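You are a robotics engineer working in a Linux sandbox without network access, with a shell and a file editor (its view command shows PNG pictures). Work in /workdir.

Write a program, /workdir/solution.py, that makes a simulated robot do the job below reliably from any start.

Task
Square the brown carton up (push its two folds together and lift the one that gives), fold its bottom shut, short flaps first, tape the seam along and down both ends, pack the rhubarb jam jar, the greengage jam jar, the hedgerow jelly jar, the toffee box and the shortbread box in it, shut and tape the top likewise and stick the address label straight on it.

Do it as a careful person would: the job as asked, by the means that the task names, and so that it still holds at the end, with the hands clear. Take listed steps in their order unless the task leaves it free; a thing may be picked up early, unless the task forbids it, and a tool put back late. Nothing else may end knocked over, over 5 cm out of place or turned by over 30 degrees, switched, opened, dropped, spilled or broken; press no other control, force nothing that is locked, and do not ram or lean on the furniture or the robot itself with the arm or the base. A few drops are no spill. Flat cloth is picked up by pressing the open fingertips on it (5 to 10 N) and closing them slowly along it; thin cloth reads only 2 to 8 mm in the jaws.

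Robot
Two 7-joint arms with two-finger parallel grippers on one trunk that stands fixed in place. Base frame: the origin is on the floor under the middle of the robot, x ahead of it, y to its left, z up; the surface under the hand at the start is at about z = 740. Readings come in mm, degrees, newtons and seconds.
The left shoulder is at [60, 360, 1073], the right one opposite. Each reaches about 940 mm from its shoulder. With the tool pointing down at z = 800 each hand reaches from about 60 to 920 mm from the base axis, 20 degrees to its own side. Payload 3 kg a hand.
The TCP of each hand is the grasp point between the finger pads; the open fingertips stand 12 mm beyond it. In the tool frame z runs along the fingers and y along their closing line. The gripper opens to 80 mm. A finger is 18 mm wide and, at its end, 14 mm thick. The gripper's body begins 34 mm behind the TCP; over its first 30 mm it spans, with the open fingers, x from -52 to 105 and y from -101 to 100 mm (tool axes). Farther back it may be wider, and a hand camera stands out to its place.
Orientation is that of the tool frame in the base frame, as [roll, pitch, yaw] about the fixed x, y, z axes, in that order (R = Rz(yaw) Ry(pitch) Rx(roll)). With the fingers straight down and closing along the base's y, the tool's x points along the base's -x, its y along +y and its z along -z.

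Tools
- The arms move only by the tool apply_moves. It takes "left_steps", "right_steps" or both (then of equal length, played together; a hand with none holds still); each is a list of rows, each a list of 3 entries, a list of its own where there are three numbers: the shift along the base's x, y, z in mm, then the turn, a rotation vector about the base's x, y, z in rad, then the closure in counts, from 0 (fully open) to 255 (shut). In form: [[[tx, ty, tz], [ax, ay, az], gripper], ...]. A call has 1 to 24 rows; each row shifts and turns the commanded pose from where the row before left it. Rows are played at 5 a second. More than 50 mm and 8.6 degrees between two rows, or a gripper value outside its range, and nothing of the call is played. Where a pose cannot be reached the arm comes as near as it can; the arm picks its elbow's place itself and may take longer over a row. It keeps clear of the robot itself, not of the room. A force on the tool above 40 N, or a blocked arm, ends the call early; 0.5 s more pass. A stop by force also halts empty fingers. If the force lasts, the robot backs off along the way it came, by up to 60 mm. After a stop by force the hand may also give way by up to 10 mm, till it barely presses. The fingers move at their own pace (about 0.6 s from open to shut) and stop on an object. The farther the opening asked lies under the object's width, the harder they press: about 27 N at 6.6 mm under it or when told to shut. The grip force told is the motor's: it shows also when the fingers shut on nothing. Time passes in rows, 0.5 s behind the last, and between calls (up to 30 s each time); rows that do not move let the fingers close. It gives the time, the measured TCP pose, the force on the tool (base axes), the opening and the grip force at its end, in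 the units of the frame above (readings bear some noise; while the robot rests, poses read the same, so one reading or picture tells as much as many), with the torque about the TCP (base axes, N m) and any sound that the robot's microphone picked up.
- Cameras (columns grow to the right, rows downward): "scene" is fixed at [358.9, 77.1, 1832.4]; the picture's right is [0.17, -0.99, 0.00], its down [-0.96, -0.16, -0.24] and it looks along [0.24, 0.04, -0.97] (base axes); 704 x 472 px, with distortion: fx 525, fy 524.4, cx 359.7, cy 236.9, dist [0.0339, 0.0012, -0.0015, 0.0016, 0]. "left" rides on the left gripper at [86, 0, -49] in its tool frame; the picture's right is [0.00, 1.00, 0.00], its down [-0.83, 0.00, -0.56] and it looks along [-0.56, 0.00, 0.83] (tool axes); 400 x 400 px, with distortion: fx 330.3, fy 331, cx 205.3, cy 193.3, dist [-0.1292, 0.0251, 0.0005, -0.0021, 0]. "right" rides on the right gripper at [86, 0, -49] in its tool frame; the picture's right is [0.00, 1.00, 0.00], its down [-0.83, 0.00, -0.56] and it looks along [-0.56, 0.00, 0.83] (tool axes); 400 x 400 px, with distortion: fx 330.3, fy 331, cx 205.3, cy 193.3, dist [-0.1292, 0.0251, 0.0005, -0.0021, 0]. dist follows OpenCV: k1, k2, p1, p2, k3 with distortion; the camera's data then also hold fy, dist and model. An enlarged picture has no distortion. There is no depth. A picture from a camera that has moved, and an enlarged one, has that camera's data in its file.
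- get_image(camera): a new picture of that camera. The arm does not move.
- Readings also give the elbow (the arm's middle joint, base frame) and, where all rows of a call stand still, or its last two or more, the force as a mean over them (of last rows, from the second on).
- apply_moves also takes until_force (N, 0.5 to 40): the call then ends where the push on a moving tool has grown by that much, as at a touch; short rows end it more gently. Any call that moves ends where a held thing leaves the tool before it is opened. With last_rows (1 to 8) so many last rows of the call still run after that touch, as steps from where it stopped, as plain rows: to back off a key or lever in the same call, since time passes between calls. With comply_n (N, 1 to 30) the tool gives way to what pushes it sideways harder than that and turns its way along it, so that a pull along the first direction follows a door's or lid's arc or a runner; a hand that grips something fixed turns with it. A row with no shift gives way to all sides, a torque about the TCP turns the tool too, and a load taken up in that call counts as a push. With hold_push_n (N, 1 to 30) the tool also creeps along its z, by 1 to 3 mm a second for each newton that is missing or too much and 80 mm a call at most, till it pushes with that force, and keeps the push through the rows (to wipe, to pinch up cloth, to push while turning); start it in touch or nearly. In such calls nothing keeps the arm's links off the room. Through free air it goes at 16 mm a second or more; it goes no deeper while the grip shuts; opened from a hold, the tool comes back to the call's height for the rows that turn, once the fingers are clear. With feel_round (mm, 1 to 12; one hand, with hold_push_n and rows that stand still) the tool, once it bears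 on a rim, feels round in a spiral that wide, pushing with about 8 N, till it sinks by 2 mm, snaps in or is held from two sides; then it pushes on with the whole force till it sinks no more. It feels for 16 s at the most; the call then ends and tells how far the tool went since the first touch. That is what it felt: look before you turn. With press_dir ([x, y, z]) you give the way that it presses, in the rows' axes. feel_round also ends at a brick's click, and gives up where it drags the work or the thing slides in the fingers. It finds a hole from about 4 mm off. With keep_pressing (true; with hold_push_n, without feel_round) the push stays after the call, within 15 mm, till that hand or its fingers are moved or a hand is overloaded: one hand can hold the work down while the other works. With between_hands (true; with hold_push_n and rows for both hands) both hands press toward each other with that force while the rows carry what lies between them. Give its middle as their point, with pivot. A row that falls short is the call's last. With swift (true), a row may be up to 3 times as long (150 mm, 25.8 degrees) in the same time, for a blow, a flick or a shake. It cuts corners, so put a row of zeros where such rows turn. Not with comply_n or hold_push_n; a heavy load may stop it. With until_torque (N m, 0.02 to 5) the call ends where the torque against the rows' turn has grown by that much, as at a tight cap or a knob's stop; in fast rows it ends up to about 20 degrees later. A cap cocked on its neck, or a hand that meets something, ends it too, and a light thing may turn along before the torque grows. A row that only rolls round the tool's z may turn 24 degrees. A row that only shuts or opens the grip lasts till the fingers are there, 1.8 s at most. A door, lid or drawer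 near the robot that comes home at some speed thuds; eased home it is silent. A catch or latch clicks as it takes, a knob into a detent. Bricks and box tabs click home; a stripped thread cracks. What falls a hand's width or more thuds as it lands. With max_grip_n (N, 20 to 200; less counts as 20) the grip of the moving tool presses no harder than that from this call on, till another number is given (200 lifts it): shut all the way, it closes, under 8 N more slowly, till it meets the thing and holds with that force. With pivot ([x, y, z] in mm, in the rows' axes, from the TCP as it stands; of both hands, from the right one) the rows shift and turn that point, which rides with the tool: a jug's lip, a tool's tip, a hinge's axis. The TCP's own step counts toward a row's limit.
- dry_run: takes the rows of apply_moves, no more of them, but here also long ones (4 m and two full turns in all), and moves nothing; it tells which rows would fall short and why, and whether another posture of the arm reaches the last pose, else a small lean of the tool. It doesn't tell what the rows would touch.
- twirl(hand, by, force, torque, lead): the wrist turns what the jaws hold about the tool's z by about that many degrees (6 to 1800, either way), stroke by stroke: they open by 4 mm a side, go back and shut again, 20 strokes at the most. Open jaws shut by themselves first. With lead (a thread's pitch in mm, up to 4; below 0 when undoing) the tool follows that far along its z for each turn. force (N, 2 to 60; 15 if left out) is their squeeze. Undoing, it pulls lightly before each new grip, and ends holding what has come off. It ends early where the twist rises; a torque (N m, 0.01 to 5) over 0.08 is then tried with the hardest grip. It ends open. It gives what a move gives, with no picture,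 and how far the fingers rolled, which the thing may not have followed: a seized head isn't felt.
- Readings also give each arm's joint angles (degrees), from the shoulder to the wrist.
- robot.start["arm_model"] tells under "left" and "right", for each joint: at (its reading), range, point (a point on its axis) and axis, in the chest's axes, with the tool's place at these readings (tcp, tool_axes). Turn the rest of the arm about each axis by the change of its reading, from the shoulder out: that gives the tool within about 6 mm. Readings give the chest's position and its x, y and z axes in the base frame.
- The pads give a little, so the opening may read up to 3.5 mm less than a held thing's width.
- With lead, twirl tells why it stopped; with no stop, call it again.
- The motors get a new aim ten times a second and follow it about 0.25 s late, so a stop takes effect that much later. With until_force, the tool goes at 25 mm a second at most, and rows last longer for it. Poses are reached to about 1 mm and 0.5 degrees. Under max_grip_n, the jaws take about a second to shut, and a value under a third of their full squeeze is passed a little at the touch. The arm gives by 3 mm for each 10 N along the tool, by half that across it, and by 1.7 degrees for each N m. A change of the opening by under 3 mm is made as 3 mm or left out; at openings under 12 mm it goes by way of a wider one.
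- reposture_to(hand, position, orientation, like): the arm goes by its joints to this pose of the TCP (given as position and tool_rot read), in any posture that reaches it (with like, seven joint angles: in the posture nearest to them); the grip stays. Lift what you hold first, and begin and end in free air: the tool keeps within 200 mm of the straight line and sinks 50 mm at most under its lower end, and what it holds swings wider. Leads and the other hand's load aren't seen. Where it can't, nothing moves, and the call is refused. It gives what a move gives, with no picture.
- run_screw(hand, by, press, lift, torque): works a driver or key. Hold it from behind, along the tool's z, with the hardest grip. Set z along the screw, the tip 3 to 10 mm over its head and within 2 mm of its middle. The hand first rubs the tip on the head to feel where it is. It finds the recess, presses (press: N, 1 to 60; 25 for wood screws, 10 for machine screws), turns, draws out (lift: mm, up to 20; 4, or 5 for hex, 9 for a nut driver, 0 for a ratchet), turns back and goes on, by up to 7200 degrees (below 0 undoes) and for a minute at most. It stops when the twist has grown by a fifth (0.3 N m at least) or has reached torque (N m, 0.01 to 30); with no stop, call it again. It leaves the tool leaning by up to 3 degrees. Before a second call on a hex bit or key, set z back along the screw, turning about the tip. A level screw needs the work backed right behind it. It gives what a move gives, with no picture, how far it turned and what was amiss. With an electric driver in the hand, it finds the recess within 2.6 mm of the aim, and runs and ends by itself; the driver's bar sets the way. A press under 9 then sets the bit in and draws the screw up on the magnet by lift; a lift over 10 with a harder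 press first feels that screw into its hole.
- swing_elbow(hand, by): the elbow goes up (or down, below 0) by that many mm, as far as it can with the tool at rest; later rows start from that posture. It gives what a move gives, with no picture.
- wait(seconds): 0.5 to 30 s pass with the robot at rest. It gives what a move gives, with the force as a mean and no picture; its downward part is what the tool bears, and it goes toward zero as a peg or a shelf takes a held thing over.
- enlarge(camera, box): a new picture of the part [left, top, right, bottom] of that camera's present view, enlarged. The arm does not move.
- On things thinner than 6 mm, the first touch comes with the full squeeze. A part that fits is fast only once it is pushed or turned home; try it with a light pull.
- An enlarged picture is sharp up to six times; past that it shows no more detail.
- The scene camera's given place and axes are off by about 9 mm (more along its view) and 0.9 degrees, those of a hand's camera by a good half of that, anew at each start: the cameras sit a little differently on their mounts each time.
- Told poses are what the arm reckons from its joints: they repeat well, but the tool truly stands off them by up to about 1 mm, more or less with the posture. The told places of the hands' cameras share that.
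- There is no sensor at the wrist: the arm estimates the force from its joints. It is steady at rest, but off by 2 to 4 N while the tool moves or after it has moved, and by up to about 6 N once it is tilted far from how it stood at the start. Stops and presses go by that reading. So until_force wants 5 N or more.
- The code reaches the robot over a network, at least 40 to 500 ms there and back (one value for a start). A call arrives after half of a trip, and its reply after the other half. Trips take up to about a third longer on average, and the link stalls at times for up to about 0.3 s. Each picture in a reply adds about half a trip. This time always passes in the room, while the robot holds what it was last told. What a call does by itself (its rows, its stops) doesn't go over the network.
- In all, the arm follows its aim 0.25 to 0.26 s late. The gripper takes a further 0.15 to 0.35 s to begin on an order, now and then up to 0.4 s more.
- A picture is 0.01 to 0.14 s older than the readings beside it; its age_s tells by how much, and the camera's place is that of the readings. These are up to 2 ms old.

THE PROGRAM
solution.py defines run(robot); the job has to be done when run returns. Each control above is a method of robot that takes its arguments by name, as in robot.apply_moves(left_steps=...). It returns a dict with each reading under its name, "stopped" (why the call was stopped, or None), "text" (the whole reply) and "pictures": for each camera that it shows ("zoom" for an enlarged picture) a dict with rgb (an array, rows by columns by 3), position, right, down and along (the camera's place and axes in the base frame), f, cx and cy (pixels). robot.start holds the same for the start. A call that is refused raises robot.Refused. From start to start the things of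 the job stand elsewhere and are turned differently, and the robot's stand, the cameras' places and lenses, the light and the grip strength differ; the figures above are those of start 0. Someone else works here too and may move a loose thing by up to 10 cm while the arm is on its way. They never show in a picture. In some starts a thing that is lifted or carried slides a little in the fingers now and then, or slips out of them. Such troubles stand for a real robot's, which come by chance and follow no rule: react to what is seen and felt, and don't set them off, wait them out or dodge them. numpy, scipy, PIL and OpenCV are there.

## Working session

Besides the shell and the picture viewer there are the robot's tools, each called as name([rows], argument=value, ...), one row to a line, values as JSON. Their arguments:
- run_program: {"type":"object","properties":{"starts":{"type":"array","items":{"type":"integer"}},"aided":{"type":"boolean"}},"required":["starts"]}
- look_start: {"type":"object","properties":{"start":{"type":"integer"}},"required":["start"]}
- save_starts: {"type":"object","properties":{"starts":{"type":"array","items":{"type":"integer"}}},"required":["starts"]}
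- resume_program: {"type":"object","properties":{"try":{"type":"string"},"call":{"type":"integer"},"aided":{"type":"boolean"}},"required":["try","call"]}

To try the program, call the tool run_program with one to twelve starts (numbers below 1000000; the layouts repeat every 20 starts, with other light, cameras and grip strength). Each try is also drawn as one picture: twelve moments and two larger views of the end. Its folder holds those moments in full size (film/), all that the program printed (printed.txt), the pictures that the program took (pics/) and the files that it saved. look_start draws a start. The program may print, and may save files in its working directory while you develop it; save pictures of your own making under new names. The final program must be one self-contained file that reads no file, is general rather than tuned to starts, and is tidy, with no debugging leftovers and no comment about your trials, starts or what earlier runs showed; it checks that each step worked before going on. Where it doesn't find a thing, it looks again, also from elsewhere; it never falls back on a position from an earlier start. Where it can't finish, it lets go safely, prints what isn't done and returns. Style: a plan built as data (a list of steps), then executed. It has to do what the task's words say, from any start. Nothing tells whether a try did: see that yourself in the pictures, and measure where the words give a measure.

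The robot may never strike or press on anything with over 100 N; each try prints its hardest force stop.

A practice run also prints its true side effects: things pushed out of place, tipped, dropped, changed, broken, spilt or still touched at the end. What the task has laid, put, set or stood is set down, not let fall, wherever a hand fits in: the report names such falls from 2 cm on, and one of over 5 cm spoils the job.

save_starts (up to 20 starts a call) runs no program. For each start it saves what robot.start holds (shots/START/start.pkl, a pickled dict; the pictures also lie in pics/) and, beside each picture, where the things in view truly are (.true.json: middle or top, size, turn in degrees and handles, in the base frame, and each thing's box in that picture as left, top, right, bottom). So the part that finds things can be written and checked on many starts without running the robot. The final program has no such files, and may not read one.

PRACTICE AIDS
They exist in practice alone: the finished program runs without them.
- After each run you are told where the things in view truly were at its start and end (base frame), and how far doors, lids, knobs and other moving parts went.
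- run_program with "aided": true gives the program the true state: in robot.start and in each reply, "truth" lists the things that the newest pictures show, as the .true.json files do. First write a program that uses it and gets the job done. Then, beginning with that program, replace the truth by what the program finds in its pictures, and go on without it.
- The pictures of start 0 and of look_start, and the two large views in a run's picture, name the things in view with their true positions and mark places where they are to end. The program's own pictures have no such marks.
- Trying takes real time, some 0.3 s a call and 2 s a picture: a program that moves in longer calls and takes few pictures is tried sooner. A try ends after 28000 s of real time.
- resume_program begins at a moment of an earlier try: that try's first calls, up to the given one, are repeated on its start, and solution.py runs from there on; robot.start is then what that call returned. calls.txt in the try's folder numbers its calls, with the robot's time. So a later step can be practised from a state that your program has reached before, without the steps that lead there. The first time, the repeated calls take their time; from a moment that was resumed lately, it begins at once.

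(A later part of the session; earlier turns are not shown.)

```bash
cd /workdir; cat src/70_tape.py src/80_plan.py
```

```text
# ------------------------------------------------------------------ tape and label

GRIP = np.array([-28.0, -16, 29])           # where the gun is held, right behind the roll, in its frame as it lies
HANDLE, ROLLER_RADIUS = 22, 12.5
LEVER = np.array([171.0, -34, 0])           # from the grip to the roller
LABEL_OFFSET = -38                          # the label goes on the middle of the right flap
SHUT_FLAPS = (90, 90, 90, 90)
TAILS = {BOTTOM_UP: 54, UPRIGHT: 47}        # how far the tape runs down each end

# The right arm's joints, elbow out, for pointing ahead at the feeder and over the carton.
PEELING, LAYING = [-80, 45, 60, 145, -135, 35, -10], [-10, 40, 60, 120, -100, 55, 28]


def off_the_feeder(job, place):
    """The nearest place for the gun at which the wide hand that takes it clears the label's feeder."""
    feeder = world(job.label, border(60, 60, FEEDER, 10) + 26 * X)
    places = [place + [0, shift, 0] for shift in span(0, 90, 5)]
    return next((one for one in places if clearance(at(one, Pose(GRIP, down(), OPEN)), feeder) > 12), place)


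def grip_handle(job, height):
    """Close the right hand on the gun's handle, this much higher than for carrying it."""
    arms, grasp = job.arms, Pose(GRIP + height * Z, down(), OPEN)
    behind = moved(grasp, -9 * X)
    try:
        arms.drive("right", [raised(behind, 75)], job.gun)
        arms.drive("right", [behind], job.gun, until_force=20)
        arms.drive("right", [opened(grasp, HANDLE + 10)], job.gun, step=3)
        require(abs(arms.grip("right", SHUT) - HANDLE) < 3, "the gun's handle is not between the fingers")
    except Trouble:
        release_gun(job)
        raise
    if job.gun_home is None:
        job.gun_home = job.gun.copy()
    return at(job.gun, grasp)


def release_gun(job):
    """Open the right hand, draw it back from the roll and lift it."""
    hand = opened(job.arms.aim["right"], OPEN)
    clear = moved(hand, 6 * hand.R[:, 0])
    job.arms.drive("right", [hand, clear, raised(clear, 180)], step=20)


def slide_gun(job, place):
    """Draw the gun over the table by the upper edge of its handle, with the hand above the feeder."""
    if apart(place, job.gun) > 1:
        grip_handle(job, 17)
        job.arms.drive("right", [Pose(GRIP + 17 * Z, down(), SHUT)], place, step=10)
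        release_gun(job)
        job.gun = place.copy()


def take_gun(job):
    """Find the gun and close the right hand on its handle."""
    for _ in range(4):
        last = job.gun
        job.arms.travel(220, last, right=Pose(GRIP + 150 * Z, down(), OPEN))
        job.gun = pinpoint(job, "right", "tape gun", tape_gun(), last)[0]
        if near(job.gun, last, 20, 12):
            break
    slide_gun(job, off_the_feeder(job, job.gun))
    job.held = Held("right", grip_handle(job, 0), job.gun)


def gun_axes(lean):
    """The upright gun: nose down at lean 0, nose ahead at 90, the roll on the far or upper side."""
    return np.column_stack([[sin(lean), 0, -cos(lean)], [cos(lean), 0, sin(lean)], -Y])


def carry_gun(job, path):
    job.arms.drive("right", path, step=30, sweep=6, rest=2)
    if job.arms.measured("right").opening < HANDLE - 6:
        raise Slipped("the gun has slipped out")


def droop(view):
    """How far the held gun's nose has sunk in the fingers, from where its handle's edges would meet in the picture."""
    rows = np.arange(40, 280, 2)
    count, labels = cv2.connectedComponents(np.uint8(view.mask("red")[rows]))
    require(count > 1, "the gun's handle is not in sight")
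    handle = labels == np.bincount(labels[labels > 0]).argmax()
    widths = CANVAS - handle[:, ::-1].argmax(1) - handle.argmax(1)
    slope, width = theilslopes(widths, rows - MIDDLE)[:2]
    return 90 - CAMERA_SLOPE - np.degrees(np.arctan2(width, -slope * view.focal))


class Roller:
    """Guides the held gun's roller over the carton.

    A point is x, z (from the top), the way that the face there looks (0 far, 90 up, 180 near) and
    the gun's lean, then the force to press with or the gap to leave.
    """

    def __init__(self, job, top):
        self.arms, self.carton, self.top = job.arms, job.carton, top
        self.lever, self.grip = LEVER.copy(), down()

    def allow_for_droop(self, limit):
        angle = droop(self.arms.look("right"))
        require(abs(angle) < limit, "the gun has turned in the fingers")
        self.grip = turn(Y, -angle) @ down()

    def pose(self, x, z, facing, lean, press=0, gap=0):
        """The hand's pose for a point, set deeper by what arm and grip give under the force."""
        normal, gun = np.array([cos(facing), 0, sin(facing)]), gun_axes(lean)
        sideways = np.cross(gun[:, 2], unit(gun @ self.lever))
        give = 0.45 * normal + 1.05 * sideways * (sideways @ normal)
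        roller = [x, 0, self.top + z] + normal * (ROLLER_RADIUS + gap) - press * give
        return at(self.carton, Pose(roller - gun @ self.lever, gun @ self.grip, SHUT))

    def roll(self, *points, step=4, sweep=3):
        """Go through the points; returns what was heard on the way."""
        self.arms.sounds.clear()
        self.arms.drive("right", [self.pose(*point) for point in points], step=step, sweep=sweep, rest=2)
        return "".join(self.arms.sounds)

    def feel(self, x, z, facing, lean):
        """Step toward a face till the roller lags behind its aim, and learn from that where it sits in the grip."""
        normal, lags = np.array([cos(facing), 0, sin(facing)]), []
        for gap in span(6, -18, 3):
            self.roll((x, z, facing, lean, 0, gap))
            hand = self.arms.measured("right")
            height = (local(self.carton, hand.p + hand.R @ self.grip.T @ self.lever) - [x, 0, self.top + z]) @ normal
            lags.append(height - gap)
            if lags[-1] - min(lags) > 2:
                self.lever -= (height - ROLLER_RADIUS + 1) * (normal @ gun_axes(lean))
                return
        raise Trouble("the roller does not meet the carton where it should")


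def start_tape(roller, tail, press):
    """Press the tape's end on the far wall and roll it up the wall, over the edge and onto the seam."""
    roller.feel(OUTER_L, -tail, 0, 3)
    heard = roller.roll((OUTER_L, -tail, 0, 3, press), (OUTER_L, 26 - tail, 0, 3, press + 1))
    require("rip" in heard, "the tape does not take on the far end")
    roller.roll((OUTER_L, -8, 0, 3, press + 2), step=6)
    roller.roll((OUTER_L, -6, 0, 3, 0, 1), *((OUTER_L, 0, facing, 0, 0, 2 + facing / 45) for facing in (0, 30, 60, 90)),
                (108, 0, 90, 0, 0, 6))
    roller.feel(108, 0, 90, 0)
    require("rip" in roller.roll((108, 0, 90, 0, 10), (40, 0, 90, 0, 10), step=5), "the tape does not unroll")


def follow_seam(roller):
    """Roll on along the seam, leaning the gun back, and round the near edge without pressing on it."""
    heard = roller.roll((-30, 0, 90, 20, 10), (-105, 0, 90, 62, 7.5), step=8)
    require("rip" in heard, "the tape does not unroll along the seam")
    roller.roll((-114, 0, 90, 65, 7), (-115, 0, 115, 68, 4), (-117, -2, 140, 70, 1), (-OUTER_L, -4, 160, 72, 0, 1),
                (-OUTER_L, -6, 180, 75, 0, 1.5), (-OUTER_L, -12, 180, 75, 0, 6))


def end_tape(roller, tail):
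    """Roll the tape down the near wall, tip the gun till its blade cuts, and take the gun off."""
    roller.feel(-OUTER_L, -12, 180, 75)
    roller.roll((-OUTER_L, -12, 180, 75, 11), (-OUTER_L, -tail, 180, 72, 12), step=5)
    cut = False
    for lean in (42, 36, 30):
        heard = roller.roll((-OUTER_L, -tail, 180, lean, 7), step=6, sweep=2)
        cut |= "snap" in heard
        if cut and not heard.endswith("rip"):
            break
    require(cut, "the blade does not cut the tape")
    roller.roll((-OUTER_L, -tail, 180, lean, 0, 35), step=6)
    roller.roll((-OUTER_L, -20, 180, 45, 0, 45), (-OUTER_L, 90, 180, 45, 0, 45), step=10)


def tape_seam(job, attempt, hinge):
    """Tape the far end, the seam and the near end, while the left hand holds the carton wherever the gun is not."""
    arms, top, tail = job.arms, hinge + CARD / 2, TAILS[hinge]
    if not job.anchor:
        locate_carton(job, standing_carton(hinge, SHUT_FLAPS))
        arms.travel(hinge + 130, job.carton, left=astride(hinge + 85), right=Pose(np.array([0, -300, 330.0]), down(70), OPEN))
    hold_shut(job, hinge, 4)
    expect_flaps(job, hinge, SHUT_FLAPS, "the flaps are not shut", hands=["right"])
    take_gun(job)
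    carton, roller = job.carton, Roller(job, top)
    lifted = opened(moved(arms.aim["right"], 100 * Z), SHUT)
    carry_gun(job, [lifted, Pose(raised(lifted, 280).p + 30 * Y, gun_axes(90) @ down(), SHUT),
                    at(carton, Pose(np.array([160, -225, top + 200]), gun_axes(20) @ down(), SHUT)),
                    roller.pose(OUTER_L, 40, 0, 3, gap=18), roller.pose(OUTER_L, -tail, 0, 3, gap=12)])
    roller.allow_for_droop(6 + 2 * attempt)
    start_tape(roller, tail, 11 + attempt)

    edge, job.anchor = flap_pose(Y, HALF_W, hinge, 90, 18, 50), None
    arms.drive("left", [astride(top + 18), moved(astride(top + 48), 60 * Y),
                        Pose(np.array([-40, 140, top + 70]), down(-90), OPEN), moved(edge, 30 * Z), moved(edge, 3 * Z)],
               carton, step=20)
    arms.drive("left", [moved(edge, -7 * Z)], carton, step=3, rest=2)
    follow_seam(roller)

    arms.drive("left", [moved(edge, 35 * Z), astride(top + 40, 70, 70), astride(top + 4, 70, 70)], carton, step=20)
    arms.drive("left", [astride(top - 10, 70, 70)], carton, step=3, rest=2)
    end_tape(roller, tail)
    arms.drive("left", [astride(top + 50, 70, 70), Pose(np.array([0, 260, top + 160]), down(-45), OPEN)], carton, step=20)


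def withdraw_gun(job):
    """Take the gun away from the carton; the left hand makes way unless it has to keep the flaps shut."""
    arms, hand = job.arms, job.arms.aim["right"]
    if apart(hand.p, job.held.pose.p) > 60:
        hand = moved(hand, [25 * np.sign(hand.p[0] - job.carton[0]), 0, 10])
        arms.drive("right", [hand], step=8)
    if not job.anchor:
        arms.travel(300, left=aside("left"))
    hand = raised(hand, 240 - (hand.R @ down() @ LEVER)[2])
    beside_it = [max(hand.p[0], job.carton[0] - 60), min(hand.p[1], job.carton[1] - 230), hand.p[2]]
    arms.drive("right", [hand, hand._replace(p=np.array(beside_it))], step=20)


def put_gun_back(job, attempt, hinge):
    """Lay the gun down where it was taken from."""
    arms, place = job.arms, off_the_feeder(job, job.gun_home)
    rest = at(place, Pose(GRIP, down(), SHUT))
    if job.held:
        way = [at(job.carton, Pose(np.array([-60, -230, hinge + 190.0]), gun_axes(90) @ down(), SHUT)), raised(rest, 210)]
    else:
        take_gun(job)
        way = [raised(opened(arms.aim["right"], SHUT), 130), raised(rest, 130)]
    carry_gun(job, way + [moved(rest, 35 * Z)])
    arms.set_down("right", moved(rest, Z))
    job.gun, job.held = place, None
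    release_gun(job)
    slide_gun(job, job.gun_home)
    job.gun = pinpoint(job, "right", "tape gun", tape_gun(), job.gun_home)[0]
    require(near(job.gun, job.gun_home, 25, 15), "the gun does not lie in its place")
    job.gun_home = None


def check_tape(job, attempt, hinge):
    """With both hands off, the flaps have to stay shut, and tape has to show along the seam and down both ends."""
    arms, top = job.arms, hinge + CARD / 2
    expect_flaps(job, hinge, SHUT_FLAPS, "the tape does not hold the flaps shut", 12)
    arms.reposture("right", aside("right"))
    for end, azimuth in ((-1, 0), (1, 180)):
        arms.travel(top + 120, job.carton, left=camera_pose([end * OUTER_L, 0, top], azimuth, 36, 220))
        view = arms.look("left")
        for line in (lattice(end * span(0, 110, 10), [0], [top]), lattice([end * OUTER_L], [0], top - span(10, 40, 5))):
            stripes = world(job.carton, line + lattice([0], [-8, 8, -45, 45], [0])[:, None])
            logs = np.log(pick(view.image, view.project(stripes)) + 4)
            contrast = np.linalg.norm(logs[:2].mean(0) - logs[2:].mean(0), axis=1)
            require(np.sort(contrast)[1] > 0.09, "the tape does not run the whole way")


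def label_pose(x, z, pitch, opening):
    """The right hand pointing ahead and down by the pitch, one finger over the other."""
    return Pose(np.array([x, 0, z], float), turn(Y, pitch - 90) @ down(90), opening)


def peel_label(job, attempt):
    """Take the label by its free end and peel it off the feeder."""
    arms = job.arms
    for _ in range(3):
        last = job.label
        arms.travel(280, left=aside("left"), right=camera_pose(world(last, FEEDER * Z), 90, 11, 240))
        view = arms.look("right")
        guess = search([view], label_feeder(), around(last, 120, 4), span(-30, 30, 3))[0]
        job.label, quality = fit([view], address_label(FEEDER), guess, [15, 15, 6], (5, 2.5))
        if near(job.label, last, 25, 20):
            break
    require(quality[0] > 0.6, "the label is not on its feeder")
    arms.reposture("right", at(job.label, label_pose(0, 240, 50, 50)), PEELING)
    arms.drive("right", [label_pose(x, z, 50, 50) for x, z in ((-20, 180), (-72, 130), (-72, 89), (-45, 89))],
               job.label, step=12, rest=2)
    arms.drive("right", [label_pose(-37, 111, 50, 50)], job.label, step=5, rest=1)
    arms.grip("right", SHUT, max_grip_n=20)
    arms.drive("right", [label_pose(-20, 159, 50, SHUT), label_pose(-10, 229, 50, SHUT)], job.label, step=8, rest=1)
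    stuck = world(job.label, lattice(span(0, 45, 15), span(-30, 30, 15), [FEEDER]))
    require(share([arms.look("right")], "dark", stuck)[0] > 0.4, "the label has stayed on its feeder")


def lay_label(job, attempt):
    """Lower the hanging label lengthwise on the right flap till it lies flat, and let go."""
    arms, flap, top = job.arms, beside(job.carton, LABEL_OFFSET), UPRIGHT + CARD / 2
    arms.drive("right", [moved(raised(arms.aim["right"], 290), 20 * X)])
    arms.reposture("right", at(flap, label_pose(-27, 290, 40, SHUT)), LAYING)
    arms.drive("right", [label_pose(-27, top + 80, 40, SHUT)], flap, step=20, rest=2)
    arms.drive("right", [label_pose(x, top + z, pitch, SHUT) for x, z, pitch in ((-27, 68, 40), (-40, 48, 45), (-47, 30, 50))],
               flap, step=4, rest=1)
    arms.grip("right", 12)
    arms.drive("right", [label_pose(-70, top + 30, 50, 12)], flap, step=3, rest=1)
    arms.drive("right", [label_pose(-90, top + 90, 50, 12)], flap, step=10)


def press_label(job, attempt):
    """Press the label down at both ends and in the middle."""
    arms, flap = job.arms, beside(job.carton, LABEL_OFFSET)
    for x in (38, 0, -38):
        press = Pose(np.array([x, 0, UPRIGHT + CARD / 2 + 9]), turn(X, 10) @ down(90), 8)
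        arms.drive("right", [moved(press, 25 * Z)], flap, step=20)
        arms.drive("right", [press], flap, step=5, rest=3)
        arms.drive("right", [moved(press, 25 * Z)], flap, step=10)


def check_label(job, attempt):
    """The label has to show on the flap, in line with the carton."""
    arms, aimed, top = job.arms, beside(job.carton, LABEL_OFFSET), UPRIGHT + CARD / 2
    arms.travel(260, right=camera_pose(world(aimed, top * Z), 90, 20 - 8 * attempt, 260))
    view = arms.look("right")
    guess = search([view], address_label(top), around(aimed, 40, 3))[0]
    place, quality = fit([view], address_label(top), guess, [15, 15, 6], (5, 2.5))
    require(quality[0] > 0.5 and near(place, aimed, 25, 6), "the label is not straight on the carton")
# ------------------------------------------------------------------ the plan

def clear_hands(job, attempt=0):
    """Lift both hands away from the work."""
    job.arms.travel(330, **{hand: aside(hand) for hand in HANDS})


# tries: how often a step may fail; back: how many steps before it the work is then taken up again.
Step = namedtuple("Step", "name action tries arguments back", defaults=(3, (), 0))
PLAN = [Step("survey the table", survey),
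        Step("calibrate the cameras", calibrate),
        Step("find the things", find_things),
        Step("tell the goods apart", name_goods),
        Step("clear the work spot", make_room, 10),
        Step("slide the carton to the work spot", slide_carton),
        Step("square the carton up", square_up, 6),
        Step("stand it bottom up", stand_bottom_up),
        Step("fold the short bottom flaps", fold_short_bottom_flaps),
        Step("swing the seam into line", swing_carton),
        Step("fold the long bottom flaps", fold_long_bottom_flaps),
        Step("tape the bottom", tape_seam, 6, [BOTTOM_UP]),
        Step("put the tape gun back", put_gun_back, 6, [BOTTOM_UP]),
        Step("check the bottom tape", check_tape, 3, [BOTTOM_UP], 2),
        Step("turn the carton upright", turn_upright),
        Step("spread the top flaps", spread_flaps),
        *(Step(f"pack the {good.name}", pack, 8, [good]) for good in GOODS),
        Step("fold the short top flaps", fold_short_top_flaps),
        Step("fold the long top flaps", fold_long_top_flaps),
        Step("tape the top", tape_seam, 6, [UPRIGHT]),
        Step("put the tape gun back", put_gun_back, 6, [UPRIGHT]),
        Step("check the top tape", check_tape, 3, [UPRIGHT], 2),
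        Step("peel the label off", peel_label),
        Step("lay the label on", lay_label),
        Step("press the label down", press_label),
        Step("check the label", check_label, 2),
        Step("clear the hands", clear_hands)]


def free_hand(job, trouble):
    """After trouble, put a held thing back where it was taken, or note where it has fallen."""
    arms, (hand, pose, place) = job.arms, job.held
    if isinstance(trouble, Slipped) or arms.measured(hand).opening < 10:
        place[:2] += (arms.aim[hand].p - pose.p)[:2]
        job.held = None
    elif hand == "right":
        withdraw_gun(job)
    arms.drive(hand, [raised(arms.aim[hand], 330)], step=30)
    arms.reposture(hand, raised(pose, 300))
    if job.held:
        arms.drive(hand, [opened(moved(pose, 40 * Z), SHUT)], step=30)
        arms.set_down(hand, moved(pose, Z))
        job.held = None
    arms.grip(hand, pose.opening)
    arms.drive(hand, [raised(arms.aim[hand], 200)], step=20)


def perform(job, step, attempt):
    """Try a step once; returns whether it worked."""
    try:
        step.action(job, attempt, *step.arguments)
        return True
    except Trouble as trouble:
        print(f"{step.name}: {trouble}")
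        for _ in range(3):
            if job.held:
                with contextlib.suppress(Trouble):
                    free_hand(job, trouble)
        return False


def give_up(job, steps):
    """Set down what is still held, lift the hands away and tell which steps are left."""
    with contextlib.suppress(Trouble):
        if job.held:
            hand, here = job.held.hand, job.arms.aim[job.held.hand]
            job.arms.set_down(hand, moved(here, (job.held.pose.p - here.p) * Z))
            job.arms.grip(hand, job.held.pose.opening)
        clear_hands(job)
    print("Not done: " + "; ".join(step.name for step in steps))


def run(robot):
    job, index, failures = Job(robot), 0, [0] * len(PLAN)
    while index < len(PLAN):
        step = PLAN[index]
        if perform(job, step, failures[index]):
            index += 1
            continue
        failures[index] += 1
        if failures[index] == step.tries or job.held:
            return give_up(job, PLAN[index:])
        index -= step.back
    print("The carton is packed, taped and labelled.")
```

```bash
cd /workdir; cat src/60_carton.py; cat src/9_dev.py | head -100
```

```text
# ------------------------------------------------------------------ shaping and turning the carton

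CREASE_TIME = 30                            # how long a fold is held so that it takes a set
FOLD_FORCE = 32                             # how hard the flat carton's folds are pushed together
ARM_STIFFNESS = 2.4                         # sideways, in N per mm


def near(a, b, distance, angle):
    return apart(a, b) < distance and abs(wrap(a[2] - b[2], 180)) < angle


def slide_carton(job, attempt):
    """Drag the flat carton under the fingertips of both hands to where both folds can be reached."""
    arms = job.arms

    def pad(side, press):
        return Pose(np.array([0, 125 * side, 23.2 - 1.2 * side - press]), down(-90 * side), OPEN)

    for _ in range(4):
        locate_carton(job, flat_carton())
        job.carton[2] = wrap(job.carton[2], 180)
        if near(job.carton, job.squaring_spot, 10, 3):
            return
        arms.travel(200, job.carton, **{hand: pad(SIDE[hand], -25) for hand in HANDS})
        arms.both(job.carton, pad, [4.5], step=7, rest=2)
        off_the_gun = job.carton + [0, np.clip(job.squaring_spot[1] - job.carton[1], 0, 25), 0]
        places = [off_the_gun + (job.squaring_spot - off_the_gun) * k for k in span(0, 1, 0.25)]
        arms.move((0, 0, 0), *([at(place, pad(SIDE[hand], 4.5)) for place in places] for hand in HANDS), step=10, sweep=2)
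        job.carton = job.squaring_spot.copy()
    raise Trouble("the flat carton does not slide to its spot")


def fence(y, z, lean=0):
    """The left fingertips, spread along the fold, with their inner edge at y, z."""
    R = frame([0, -sin(lean), -cos(lean)], x=Y)
    return Pose([0, y, z] - R @ [-9, 0, 12], R, 55)


def hook(y, z, lean=11):
    """The right hand's outer fingertip at y, z; the inner one rides on top of the carton."""
    R = turn(X, lean) @ down()
    return Pose([0, y, z] - R @ [0, -40, 12], R, OPEN)


def on_folds(side, angle, squeeze):
    """The left hand at the lower left fold, or the right one at the upper right fold, as the walls rise."""
    squeeze -= CARD * sin(angle)
    lean = np.interp(angle, [25, 80], [0, 35])
    if side > 0:
        return fence(115 - squeeze, 1 + 18 * sin(lean), lean)
    return hook(-115 - 160 * cos(angle) + squeeze, 160 * sin(angle) - 1.9)


def break_open(job, wall):
    """Push the flat carton's two folds together and lift the right one as it gives; returns the walls' angle."""
    arms, angles = job.arms, (2, 3, 4, 6, 8, 10, 13, 16, 20, 25, 30, 36)

    def pinch():
        return (arms.force("left")[1] - arms.force("right")[1]) / 2

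    def lifting(side, angle):
        return on_folds(side, angle, depth * np.interp(angle, [10, 16, 30], [1, 0.55, 0.22]))

    arms.travel(200, wall, left=fence(127, 100), right=hook(-287, 100))
    arms.move(wall, [fence(123, 30), fence(123, 3.5)], [hook(-284, 30), hook(-284, 6.2)], step=10, until_force=15)
    arms.move(wall, [fence(123, 1), fence(106, 1)], [hook(-284, 3.7), hook(-266, 3.7)], step=5, rest=3)
    require(pinch() > 10, "the fingers have missed the folds")
    depth = 9 + (FOLD_FORCE - pinch()) / ARM_STIFFNESS
    for _ in range(6):
        arms.both(wall, lifting, (2, 2, *angles), step=10, rest=3)
        if pinch() < 13:
            return angles[-1]
        arms.both(wall, lifting, angles[::-1], step=10)
    raise Trouble("neither fold gives")


def raise_walls(job, wall, angle):
    """With both hands at the folds, bring the short walls up to square and leave the right hand pressing on top."""
    arms = job.arms
    arms.both(wall, lambda side, angle: on_folds(side, angle, 3), np.linspace(angle, 86, 8), step=10)
    clear = moved(on_folds(1, 86, 3), 10 * Z)
    arms.drive("left", [clear], wall, step=5)
    job.carton = np.array([wall[0], job.squaring_spot[1], wall[2]])
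    arms.move(job.carton, [clear], [on_folds(-1, 86, 3)], step=8)
    arms.drive("right", [hook(-OUTER_L - 160 * cos(89), 146)], job.carton, step=4)
    arms.drive("left", [fence(135, 30, 35), fence(175, 140, 35), fence(260, 260)], job.carton)


def overbend(job):
    """Drag the upper wall well past square, let the folds set there and bring it back."""
    def on_top(angle, gap):
        return hook(5 - OUTER_L - 160 * cos(angle), 7 + 160 * sin(angle) + gap, 0)

    arms = job.arms
    arms.drive("right", [on_top(angle, np.interp(angle, [100, 125], [-5, -2])) for angle in span(93, 129, 6)],
               job.carton, step=8, sweep=2)
    arms.wait(CREASE_TIME)
    arms.drive("right", [on_top(angle, -1) for angle in span(129, 80, 7)] + [on_top(80, 15)], job.carton, step=8)


def wall_angle(job):
    """Find the lying carton and tell how far its short walls stand up."""
    return locate_carton(job, *map(lying_tube, (82, 58, 34, 5)))[0]


def square_up(job, attempt):
    """Open the flat or half collapsed carton and set its folds square."""
    arms, angle = job.arms, 0
    if attempt:
        arms.move(**{hand: [moved(arms.aim[hand], 25 * SIDE[hand] * Y)] for hand in HANDS}, step=6)
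        angle = wall_angle(job)
    if angle < 18:
        if attempt:
            job.carton = beside(job.carton, -80)
            slide_carton(job, 0)
        wall = beside(job.carton, 80)
        angle = break_open(job, wall)
    else:
        wall = job.carton
        arms.travel(260, wall, **{hand: moved(on_folds(SIDE[hand], angle, -15), 60 * Z) for hand in HANDS})
        arms.both(wall, lambda side, squeeze: on_folds(side, angle, squeeze), [-15], step=8)
    raise_walls(job, wall, angle)
    overbend(job)
    angle = wall_angle(job)
    require(angle > 76, "the carton does not stay square")
    job.carton = beside(job.carton, -0.7 * HALF_W * cos(angle))


def turn_over(job, sweep, outside, squeeze, opening, offset, leans, reach):
    """Squeeze the carton between the fingertips of both hands, turn it about y and set it down.

    outside is half its size between the hands, offset the height of the touch over the turning
    axis, and reach its extent from that axis: ahead, below and above.
    """
    arms = job.arms

    def press(side, state):
        angle, half, lift = state
        rolled, lean = turn(Y, angle), np.interp(angle, [0, sweep], leans)
        height = reach[0] * abs(sin(angle)) + max(reach[1] * cos(angle), -reach[2] * cos(angle))
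        closing = side * rolled @ X
        R = turn(closing, -lean) @ frame(-side * Y, y=closing)
        touch = Z * (height + lift) + rolled @ [0, side * (half + 9 * abs(sin(lean))), offset]
        return Pose(touch - 12 * R[:, 2], R, opening)

    ready = {hand: Pose(np.array([0, SIDE[hand] * (outside + 80), 320.0]), down(-90 * SIDE[hand]), opening)
             for hand in HANDS}
    arms.travel(320, job.carton, **ready)
    wide, tight = outside + 16, outside - squeeze
    arms.both(job.carton, press, [(0, wide + 10, 130), (0, wide, 20)])
    arms.both(job.carton, press, [(0, wide, 0), (0, tight, 0)], step=5, rest=3)
    arms.both(job.carton, press, [(0, tight, 15)], step=5, rest=1)
    arms.both(job.carton, press, [(angle, tight, 15) for angle in span(15, sweep, 15)])
    arms.both(job.carton, press, [(sweep, tight, 0)], step=5, rest=2)
    arms.both(job.carton, press, [(sweep, outside + 4, 0), (sweep, outside + 6, 20)], step=8)
    arms.both(job.carton, press, [(sweep, wide, 60), (sweep, wide + 25, 170)])
    arms.move(job.carton, *([opened(ready[hand], OPEN)] for hand in HANDS))


def expect_flaps(job, hinge, angles, complaint, tolerance=20, hands=HANDS):
    """Find the standing carton and check that its flaps stand at about these angles."""
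    shape = standing_carton(hinge, angles)

    def match(flap, change):
        solids = shape.solids(*(angles + change * np.eye(4)[flap]))
        return card_coverage(job.views, [world(job.carton, solid) for solid in solids]) - 6 * abs(change)

    def proper():
        changes = [max(span(-120, 120, 5), key=lambda change: match(flap, change)) for flap in range(4)]
        return np.abs(np.minimum(np.add(angles, changes), 90) - angles).max() <= tolerance

    locate_carton(job, shape, hands=hands, proper=proper, complaint=complaint)


def stand_bottom_up(job, attempt):
    """Stand the open tube on its far end, so that the bottom flaps point up."""
    if attempt:
        locate_carton(job, lying_tube(85))
    turn_over(job, 90, OUTER_L, 4.5, 50, 35, (-10, 0), (TUBE, OUTER_W, OUTER_W))
    job.carton[2] += 90
    expect_flaps(job, BOTTOM_UP, (0, 0, 0, 0), "the carton does not stand open on its end")


def on_flap(out, half, hinge, angle, reach, face=1):
    """A point on a flap's outer (1) or inner (-1) face, and the normal of that face."""
    normal = face * (out * cos(angle) + Z * sin(angle))
    return out * half + Z * hinge + reach * (Z * cos(angle) - out * sin(angle)) + normal * CARD / 2, normal


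def flap_pose(out, half, hinge, angle, reach, lean, face=1, shift=0):
    """Both fingertips on a flap, spread along its hinge, the hand leaning outward."""
    point, normal = on_flap(out, half, hinge, angle, reach, face)
    along = np.cross(Z, out)
    R = turn(along, lean) @ frame(-Z, x=out)
    return Pose(point + along * shift + normal * 9 * abs(normal @ R[:, 0]) - 12 * R[:, 2], R, OPEN)


def fold_short_bottom_flaps(job, attempt):
    """Both hands bend the short flaps far in at once, so that the light carton stays put."""
    arms = job.arms

    def pushing(side, angle):
        R = turn(Y, 10 * side) @ down(-90)
        point = on_flap(side * X, HALF_L, BOTTOM_UP - SHORT_DROP, angle, 48)[0] - 30 * Y
        return Pose(point - R @ [0, -54 * side, 12], R, OPEN)

    arms.travel(330, job.carton, **{hand: moved(pushing(SIDE[hand], -15), 70 * Z) for hand in HANDS})
    arms.both(job.carton, pushing, [-15, *span(0, 130, 13)], step=10)
    arms.wait(CREASE_TIME)
    arms.both(job.carton, pushing, [110, 90, 70, 50], step=10)
    expect_flaps(job, BOTTOM_UP, (85, 85, 0, 0), "the short bottom flaps do not stay folded")


def swing_carton(job, attempt):
    """Take the carton by one long flap and slide it round till the seam runs away from the robot."""
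    arms = job.arms
    pinch = Pose(np.array([0, -HALF_W, BOTTOM_UP + 66]), down(-180), 40)
    arms.travel(360, left=at(job.carton, moved(pinch, 60 * Z)), right=aside("right"))
    arms.drive("left", [pinch], job.carton, until_force=10)
    require(arms.grip("left", SHUT) < 8, "the flap is not between the fingers")
    places = [job.carton + (job.taping_spot - job.carton) * k for k in span(0, 1, 1 / 8)]
    arms.drive("left", [at(place, opened(pinch, SHUT)) for place in places], step=15, sweep=4)
    arms.grip("left", 40)
    job.carton = job.taping_spot.copy()
    expect_flaps(job, BOTTOM_UP, (85, 85, 0, 0), "the flaps have sprung open")
    require(near(job.carton, job.taping_spot, 12, 5), "the carton is not on its spot")


def astride(height, x=-85, opening=50):
    """The left fingertips on both long flaps, one on either side of the seam, the camera toward the nearer end."""
    return Pose(np.array([x, 0, height + 12.0]), down(0 if x < 0 else -180), opening)


def hold_shut(job, hinge, step):
    """Press the left hand astride the seam, or press again where it already stands."""
    arms = job.arms
    job.anchor = job.anchor or at(job.carton, astride(hinge - 5.5))
    arms.drive("left", [job.anchor], step=step, rest=2)
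    require(arms.force("left")[2] > 5 and arms.measured("left").p[2] < hinge + 22, "the long flaps do not lie shut")


def fold_long_bottom_flaps(job, attempt):
    """Crease both long flaps down over the short ones and keep them shut with the left hand."""
    arms = job.arms

    def pushing(side, angle):
        return flap_pose(side * Y, HALF_W, BOTTOM_UP, angle, 58, 27)

    arms.travel(340, job.carton, **{hand: moved(pushing(SIDE[hand], -20), 70 * Z) for hand in HANDS})
    arms.both(job.carton, pushing, [-20, *span(0, 88, 15)], step=10)
    arms.wait(CREASE_TIME)
    arms.both(job.carton, pushing, [70, 50, 30], step=10)
    arms.move(job.carton, [moved(pushing(1, 30), [0, 30, 70])], [moved(pushing(-1, 30), [0, -60, 70])])
    arms.travel(BOTTOM_UP + 110, job.carton, left=astride(BOTTOM_UP + 65),
                right=Pose(np.array([0, -300, 330.0]), down(70), OPEN))
    hold_shut(job, BOTTOM_UP, 6)


def turn_upright(job, attempt):
    turn_over(job, 180, OUTER_W, 6.5, OPEN, -28, (-12, 12), (OUTER_L, TUBE, 53))
    expect_flaps(job, UPRIGHT, (0, 0, 0, 0), "the carton does not stand upright and open")


def spread_flaps(job, attempt):
    """Bend all four top flaps outward, two opposite ones at a time, to make room for the hand."""
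    arms = job.arms

    def long(side, angle):
        return flap_pose(side * Y, HALF_W, UPRIGHT, angle, 60, np.interp(-angle, [90, 141], [8, 15]), face=-1)

    def short(side, angle):
        return flap_pose(side * X, HALF_L, UPRIGHT - SHORT_DROP, angle, 60, 3 if side > 0 else 8, face=-1)

    arms.travel(260, job.carton, **{hand: moved(long(SIDE[hand], 12), 60 * Z) for hand in HANDS})
    arms.both(job.carton, long, [12, *span(0, -141, 14)], step=12)
    arms.wait(CREASE_TIME)
    arms.both(job.carton, long, [-120, -100, -80, -60], step=12)
    arms.travel(280, job.carton, left=Pose(np.array([135, 140, 280.0]), down(-135), OPEN),
                right=Pose(np.array([-115, -140, 280.0]), down(45), OPEN))
    arms.move(job.carton, *([moved(short(SIDE[hand], 15), 110 * Z), moved(short(SIDE[hand], 15), 30 * Z)]
                            for hand in HANDS))
    arms.both(job.carton, short, [*span(15, -60, 15), -40, -20, 0], step=12)
    arms.travel(280, job.carton, left=Pose(np.array([70, 200, 300.0]), down(-100), OPEN),
                right=Pose(np.array([-90, -200, 300.0]), down(45), OPEN))
    expect_flaps(job, UPRIGHT, SPREAD_FLAPS, "the top flaps do not stay spread", 15)
    arms.reposture("right", aside("right"))
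    job.packing = True


def fold_short_top_flaps(job, attempt):
    """The left hand hooks each short flap in; the weight of the goods keeps the carton in place."""
    arms = job.arms
    expect_flaps(job, UPRIGHT, SPREAD_FLAPS, "the top flaps are not as they were left", 25)
    for out in (X, -X):
        def hooking(angle):
            point = on_flap(out, HALF_L, UPRIGHT - SHORT_DROP, angle, np.interp(angle, [0, 60, 108], [68, 58, 42]))[0]
            return Pose(point - out * np.interp(angle, [85, 95], [40, 54]) + 12 * Z, down(-90), OPEN)

        arms.travel(240, job.carton, left=moved(hooking(-44), 50 * Z), right=Pose(np.array([-60, -330, 300.0]), down(80), OPEN))
        arms.drive("left", [hooking(angle) for angle in (-44, *span(-30, 90, 15), 100, 110)], job.carton, step=12)
        arms.wait(CREASE_TIME)
        arms.drive("left", [hooking(angle) for angle in (90, 70, 50)], job.carton, step=20)
    expect_flaps(job, UPRIGHT, (65, 65, -84, -84), "the short top flaps do not stay folded")


def fold_long_top_flaps(job, attempt):
    """Fold the right flap over the held short ones, then the left flap, and keep both shut with the left hand."""
    arms, carton = job.arms, job.carton

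    def lifting(side, angle):
        lean = np.interp(angle, [-80, -20], [45, 30] if side > 0 else [40, 50])
        return flap_pose(side * Y, HALF_W, UPRIGHT, angle, np.interp(angle, [-60, 0], [68, 58]), lean, shift=-40 * side)

    def under(side):
        start = lifting(side, -99)
        return [moved(start, [0, 28 * side, 110]), moved(start, [0, 28 * side, 0]), start]

    def closing(angle):
        point = on_flap(Y, HALF_W, UPRIGHT, angle, np.interp(angle, [45, 90], [55, 42]))[0]
        return Pose(point + [-85, -40, 12], down(), OPEN)

    hold = Pose(np.array([0, 45, UPRIGHT + 7.5]), down(-90), OPEN)
    arms.travel(240, carton, left=moved(hold, 50 * Z), right=under(-1)[0])
    arms.move(carton, [hold], under(-1)[1:2], step=10, rest=2)
    arms.drive("right", [lifting(-1, angle) for angle in (-99, *span(-90, 60, 15))], carton, step=12)
    arms.move(carton, [moved(hold, [0, 20, 64]), *under(1)], [lifting(-1, angle) for angle in (60, 75, 94)], step=20)
    arms.drive("left", [lifting(1, angle) for angle in span(-90, 90, 15)], carton, step=12)
    arms.drive("left", [*(lifting(1, angle) for angle in (60, 30, 0)), moved(lifting(1, 0), [0, 60, 40]),
                        moved(closing(0), [0, 100, 45]), moved(closing(0), 45 * Z), closing(0)], carton, step=20)
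    arms.drive("left", [closing(angle) for angle in span(0, 90, 15)], carton, step=10, rest=2)
    arms.grip("left", 50)
    hold_shut(job, UPRIGHT, 3)
    arms.drive("right", [moved(lifting(-1, 90), [0, -30, 80]), Pose(np.array([-30, -300, 310.0]), down(90), OPEN)], carton)


import pickle, os, sys, traceback, copy, time
np.set_printoptions(precision=1, suppress=True, linewidth=200)
OPT = dict(a.split('=') for a in DEV_ARGS if '=' in a)
LOG = open('log.txt', 'w', buffering=1)
def log(*a): LOG.write(" ".join(map(str, a)) + "\n")
def f0(v): return ','.join(f'{x:.0f}' for x in v)
class Spy:
    def __init__(s, robot, n):
        s._r = robot; s.n = n; s.start = robot.start; s.Refused = robot.Refused; s.T = {}; s.seen = {}; s.note(robot.start); s.step = ''
    def note(s, r):
        s.now = {t['name'].replace('brown carton ', ''): t for t in r.get('truth') or []}
        for k, t in s.now.items():
            if 'centre' in t and 'now' not in t and k != 'brown carton' and k in s.T and min(r.get(h + '_grasp_force', 0) * -1 for h in HANDS) > -8 and np.linalg.norm(np.subtract(t['centre'], s.T[k]['centre'])) > 6: log('   moved', k, f0(s.T[k]['centre']), '->', f0(t['centre']), 't%.0f' % t['tilt'], 'seen', s.seen[k])
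        s.T.update(s.now)
        for k in s.now: s.seen[k] = s.n
    def state(s):
        ab = {'back': 'B', 'front': 'F', 'left': 'L', 'right': 'R', 'bottom': 'b', 'top': 't', 'flap': '', 'wall': 'w'}
        c = s.now.get('brown carton')
        return (f"({f0(c['centre'])} y{c['yaw']:.1f} t{c['tilt']:.0f}) " if c else '') + ' '.join(f"{''.join(ab.get(w, w) for w in n.split())}{v['now']:.0f}" for n, v in sorted(s.now.items()) if 'now' in v and abs(v['now']) > 2)
    def __getattr__(s, name):
        def call(**kw):
            s.n += 1
            try: r = getattr(s._r, name)(**kw)
            except s._r.Refused as e:
                log(s.n, name, 'REFUSED', e); raise
            s.note(r)
            if 'left_position' in r and name != 'get_image':
                fr = [f for f in traceback.extract_stack()[:-1] if f.name not in ('call', 'play', 'move', 'drive', 'both', 'grip', 'travel', 'reposture', 'wait', 'roll')][-1]
                o = f'{s.n} {fr.name}:{fr.lineno} {name[:4]}'
                for h in HANDS:
                    if h + '_steps' in kw or kw.get('hand') == h:
                        o += f" |{h[0]} {f0(r[h + '_position'] - TABLE)} F{f0(r[h + '_ft_force'])} w{r[h + '_grip_width']:.0f}{('g%.0f' % r[h + '_grasp_force']) if r[h + '_grasp_force'] > 8 else ''} q{f0(r[h + '_joint angles'])}"
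                        if r[h + '_grasp_force'] > 8:
                            R = Rotation.from_euler('xyz', r[h + '_tool_rot'], True).as_matrix()
                            for k, t in ((k, t) for k, t in s.now.items() if 'centre' in t):
                                d = (np.array(t['centre']) - r[h + '_position']) @ R
                                if 'now' not in t and k != 'brown carton' and np.linalg.norm(d) < 62: o += f" <{k[:4]} {f0(d)} t{t['tilt']:.0f}>"
                log(o, s.state(), [l for l in r['text'].splitlines() if not l.startswith(('left_', 'right_', 'chest', 'truth', 'clock', 'pictures', 'stopped', 'left joints', 'right joints'))] or '', r['stopped'] or '')
            return r
        return call
_look = Arms.look
def look(self, hand):
    v = _look(self, hand); spy = self.robot; os.makedirs('views', exist_ok=True)
    pickle.dump((hand, self.reading['pictures'][hand], tuple(self.measured(hand)), self.gains[hand], dict(self.mount_error), dict(spy.T), dict(spy.seen), spy.step), open(f'views/{spy.n:03d}.pkl', 'wb'))
    return v
Arms.look = look
_fit = fit
def fit(views, shape, guess, *a, **k):
    v, q = _fit(views, shape, guess, *a, **k); log('   fit', shape.colour, np.array(guess), '->', v, (q * 100).round().astype(int)); return v, q
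_droop = droop
def droop(v):
    a = _droop(v); log('   droop %.1f' % a); return a
_loc = locate_carton
def locate_carton(job, *shapes, hands=HANDS, proper=None, complaint='the carton is not as it should be'):
    extras = shapes[0].extras
    def spy():
        if not proper: return True
        def prof(f, e, a):
            if e == 'return' and f.f_code.co_name == 'proper': log('   flaps', extras, np.array(f.f_locals['changes']))
        sys.setprofile(prof)
        try: return proper()
        finally: sys.setprofile(None)
    return _loc(job, *shapes, hands=hands, proper=spy, complaint=complaint)
_req = require
def require(c, complaint):
    fr = sys._getframe(1)
    if fr.f_code.co_name == 'check_tape': log('   tape', (fr.f_locals['contrast'] * 100).round().astype(int))
    _req(c, complaint)
_perform, _Job, _run = perform, Job, run
def perform(job, step, attempt):
    spy = job.arms.robot; i = [s.name + str(s.arguments) for s in ALL].index(step.name + str(step.arguments))
    if i >= int(OPT.get('until', 99)): raise StopIteration
    state = {k: v for k, v in job.__dict__.items() if k not in ('arms', 'views')}
    state['anchor'] = job.anchor and tuple(job.anchor); state['held'] = job.held and (job.held[0], tuple(job.held[1]), job.held[2])
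    if not attempt: pickle.dump((spy.n, state, dict(aim={h: tuple(p) for h, p in job.arms.aim.items()}, gains=job.arms.gains, mount_error=job.arms.mount_error)), open(f'state{i}.pkl', 'wb'))
    spy.step = i; log(f'== {i} {step.name} @{spy.n} t={job.arms.reading["clock"]:.0f}', 'AGAIN' if attempt else '')
    ok = _perform(job, step, attempt)
    log('   est', job.carton, 'goods', {k[:4]: (v[:2] - spy.T[k]['centre'][:2]).round().tolist() for k, v in job.goods.items() if k in spy.T})
    return ok
ALL = list(PLAN)
def Job(robot):
    first, n = 0, 0
    if 'from' in OPT:
        src, first = OPT['from'].split(':'); first = int(first)
        n, state, armstate = pickle.load(open(f'/workdir/runs/{src}/state{first}.pkl', 'rb'))
    job = _Job(Spy(robot, n))
    if 'from' in OPT:
        job.__dict__.update(state); job.packing = first > 15; aim = armstate.pop('aim'); job.arms.__dict__.update(armstate); job.arms.aim = {h: Pose(*p) for h, p in aim.items()}
        job.anchor = job.anchor and Pose(*job.anchor); job.held = job.held and Held(job.held[0], Pose(*job.held[1]), job.held[2])
    PLAN[:] = [s._replace(tries=min(s.tries, int(OPT.get('tries', 99)))) if s.tries <= 3 else s for s in ALL[first:]]
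    return job
_print = print
def print(s): log('!!', s); _print(s[:110])
def run(robot):
    try: _run(robot)
    except StopIteration: _print('stopped')
    except Exception: _print(traceback.format_exc()[-600:])
```

```bash
cd /workdir; cat tools/lg.sh; grep -n "^==\|^!!" runs/075_start58/log.txt | sed -n 18,30p; grep -n "^==\|^!!" runs/075_start68/log.txt | sed -n 1,24p
```

```text
#!/bin/bash
# lg.sh RUN FROMSTEP [TOSTEP] [width]
awk -v a="$2" -v b="${3:-99}" '/^== /{on=($2>=a && $2<=b)} on' /workdir/runs/$1*/log.txt | grep -v locate_carton | uniq | sed -E "$([ -z "$Q" ] && echo 's/ q[-0-9,]+//g;') s/ appl//; s/ [BLR]w(8[5-9]|9[0-5])//g; s/ [BFLR]b(89|90|91)//g; s/ goods .*//; s/fold_//; s/_flaps//; s/ +/ /g" | cut -c1-${4:-190}
319:== 17 pack the greengage jam jar @277 t=768 
334:== 18 pack the hedgerow jelly jar @290 t=799 
348:== 19 pack the toffee box @302 t=825 
363:== 20 pack the shortbread box @315 t=855 
372:!! pack the shortbread box: stopped in row 2 (left hand): the force on the tool changed by as much as was asked
380:== 20 pack the shortbread box @329 t=893 AGAIN
389:!! pack the shortbread box: stopped in row 2 (left hand): the force on the tool changed by as much as was asked
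397:== 20 pack the shortbread box @343 t=927 AGAIN
407:!! pack the shortbread box: the shortbread box is not between the fingers
409:== 20 pack the shortbread box @350 t=945 AGAIN
426:== 21 fold the short top flaps @365 t=978 
454:== 22 fold the long top flaps @389 t=1084 
468:== 23 tape the top @401 t=1129 
1:== 0 survey the table @0 t=0 
5:== 1 calibrate the cameras @6 t=5 
20:== 2 find the things @24 t=45 
23:== 3 tell the goods apart @24 t=45 
37:== 4 clear the work spot @36 t=72 
56:!! clear the work spot: the shortbread box is not between the fingers
58:== 4 clear the work spot @53 t=101 AGAIN
85:== 5 slide the carton to the work spot @78 t=142 
104:== 6 square the carton up @95 t=166 
135:== 7 stand it bottom up @118 t=259 
154:== 8 fold the short bottom flaps @134 t=290 
169:== 9 swing the seam into line @146 t=341 
185:== 10 fold the long bottom flaps @159 t=365 
194:== 11 tape the bottom @166 t=414 
250:== 12 put the tape gun back @219 t=533 
263:== 13 check the bottom tape @230 t=556 
276:!! check the bottom tape: the tape does not run the whole way
278:== 11 tape the bottom @240 t=568 
343:== 12 put the tape gun back @302 t=703 
356:== 13 check the bottom tape @313 t=726 AGAIN
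374:== 14 turn the carton upright @326 t=745 
395:== 15 spread the top flaps @344 t=782 
415:== 16 pack the rhubarb jam jar @361 t=848 
429:== 17 pack the greengage jam jar @373 t=871 
```

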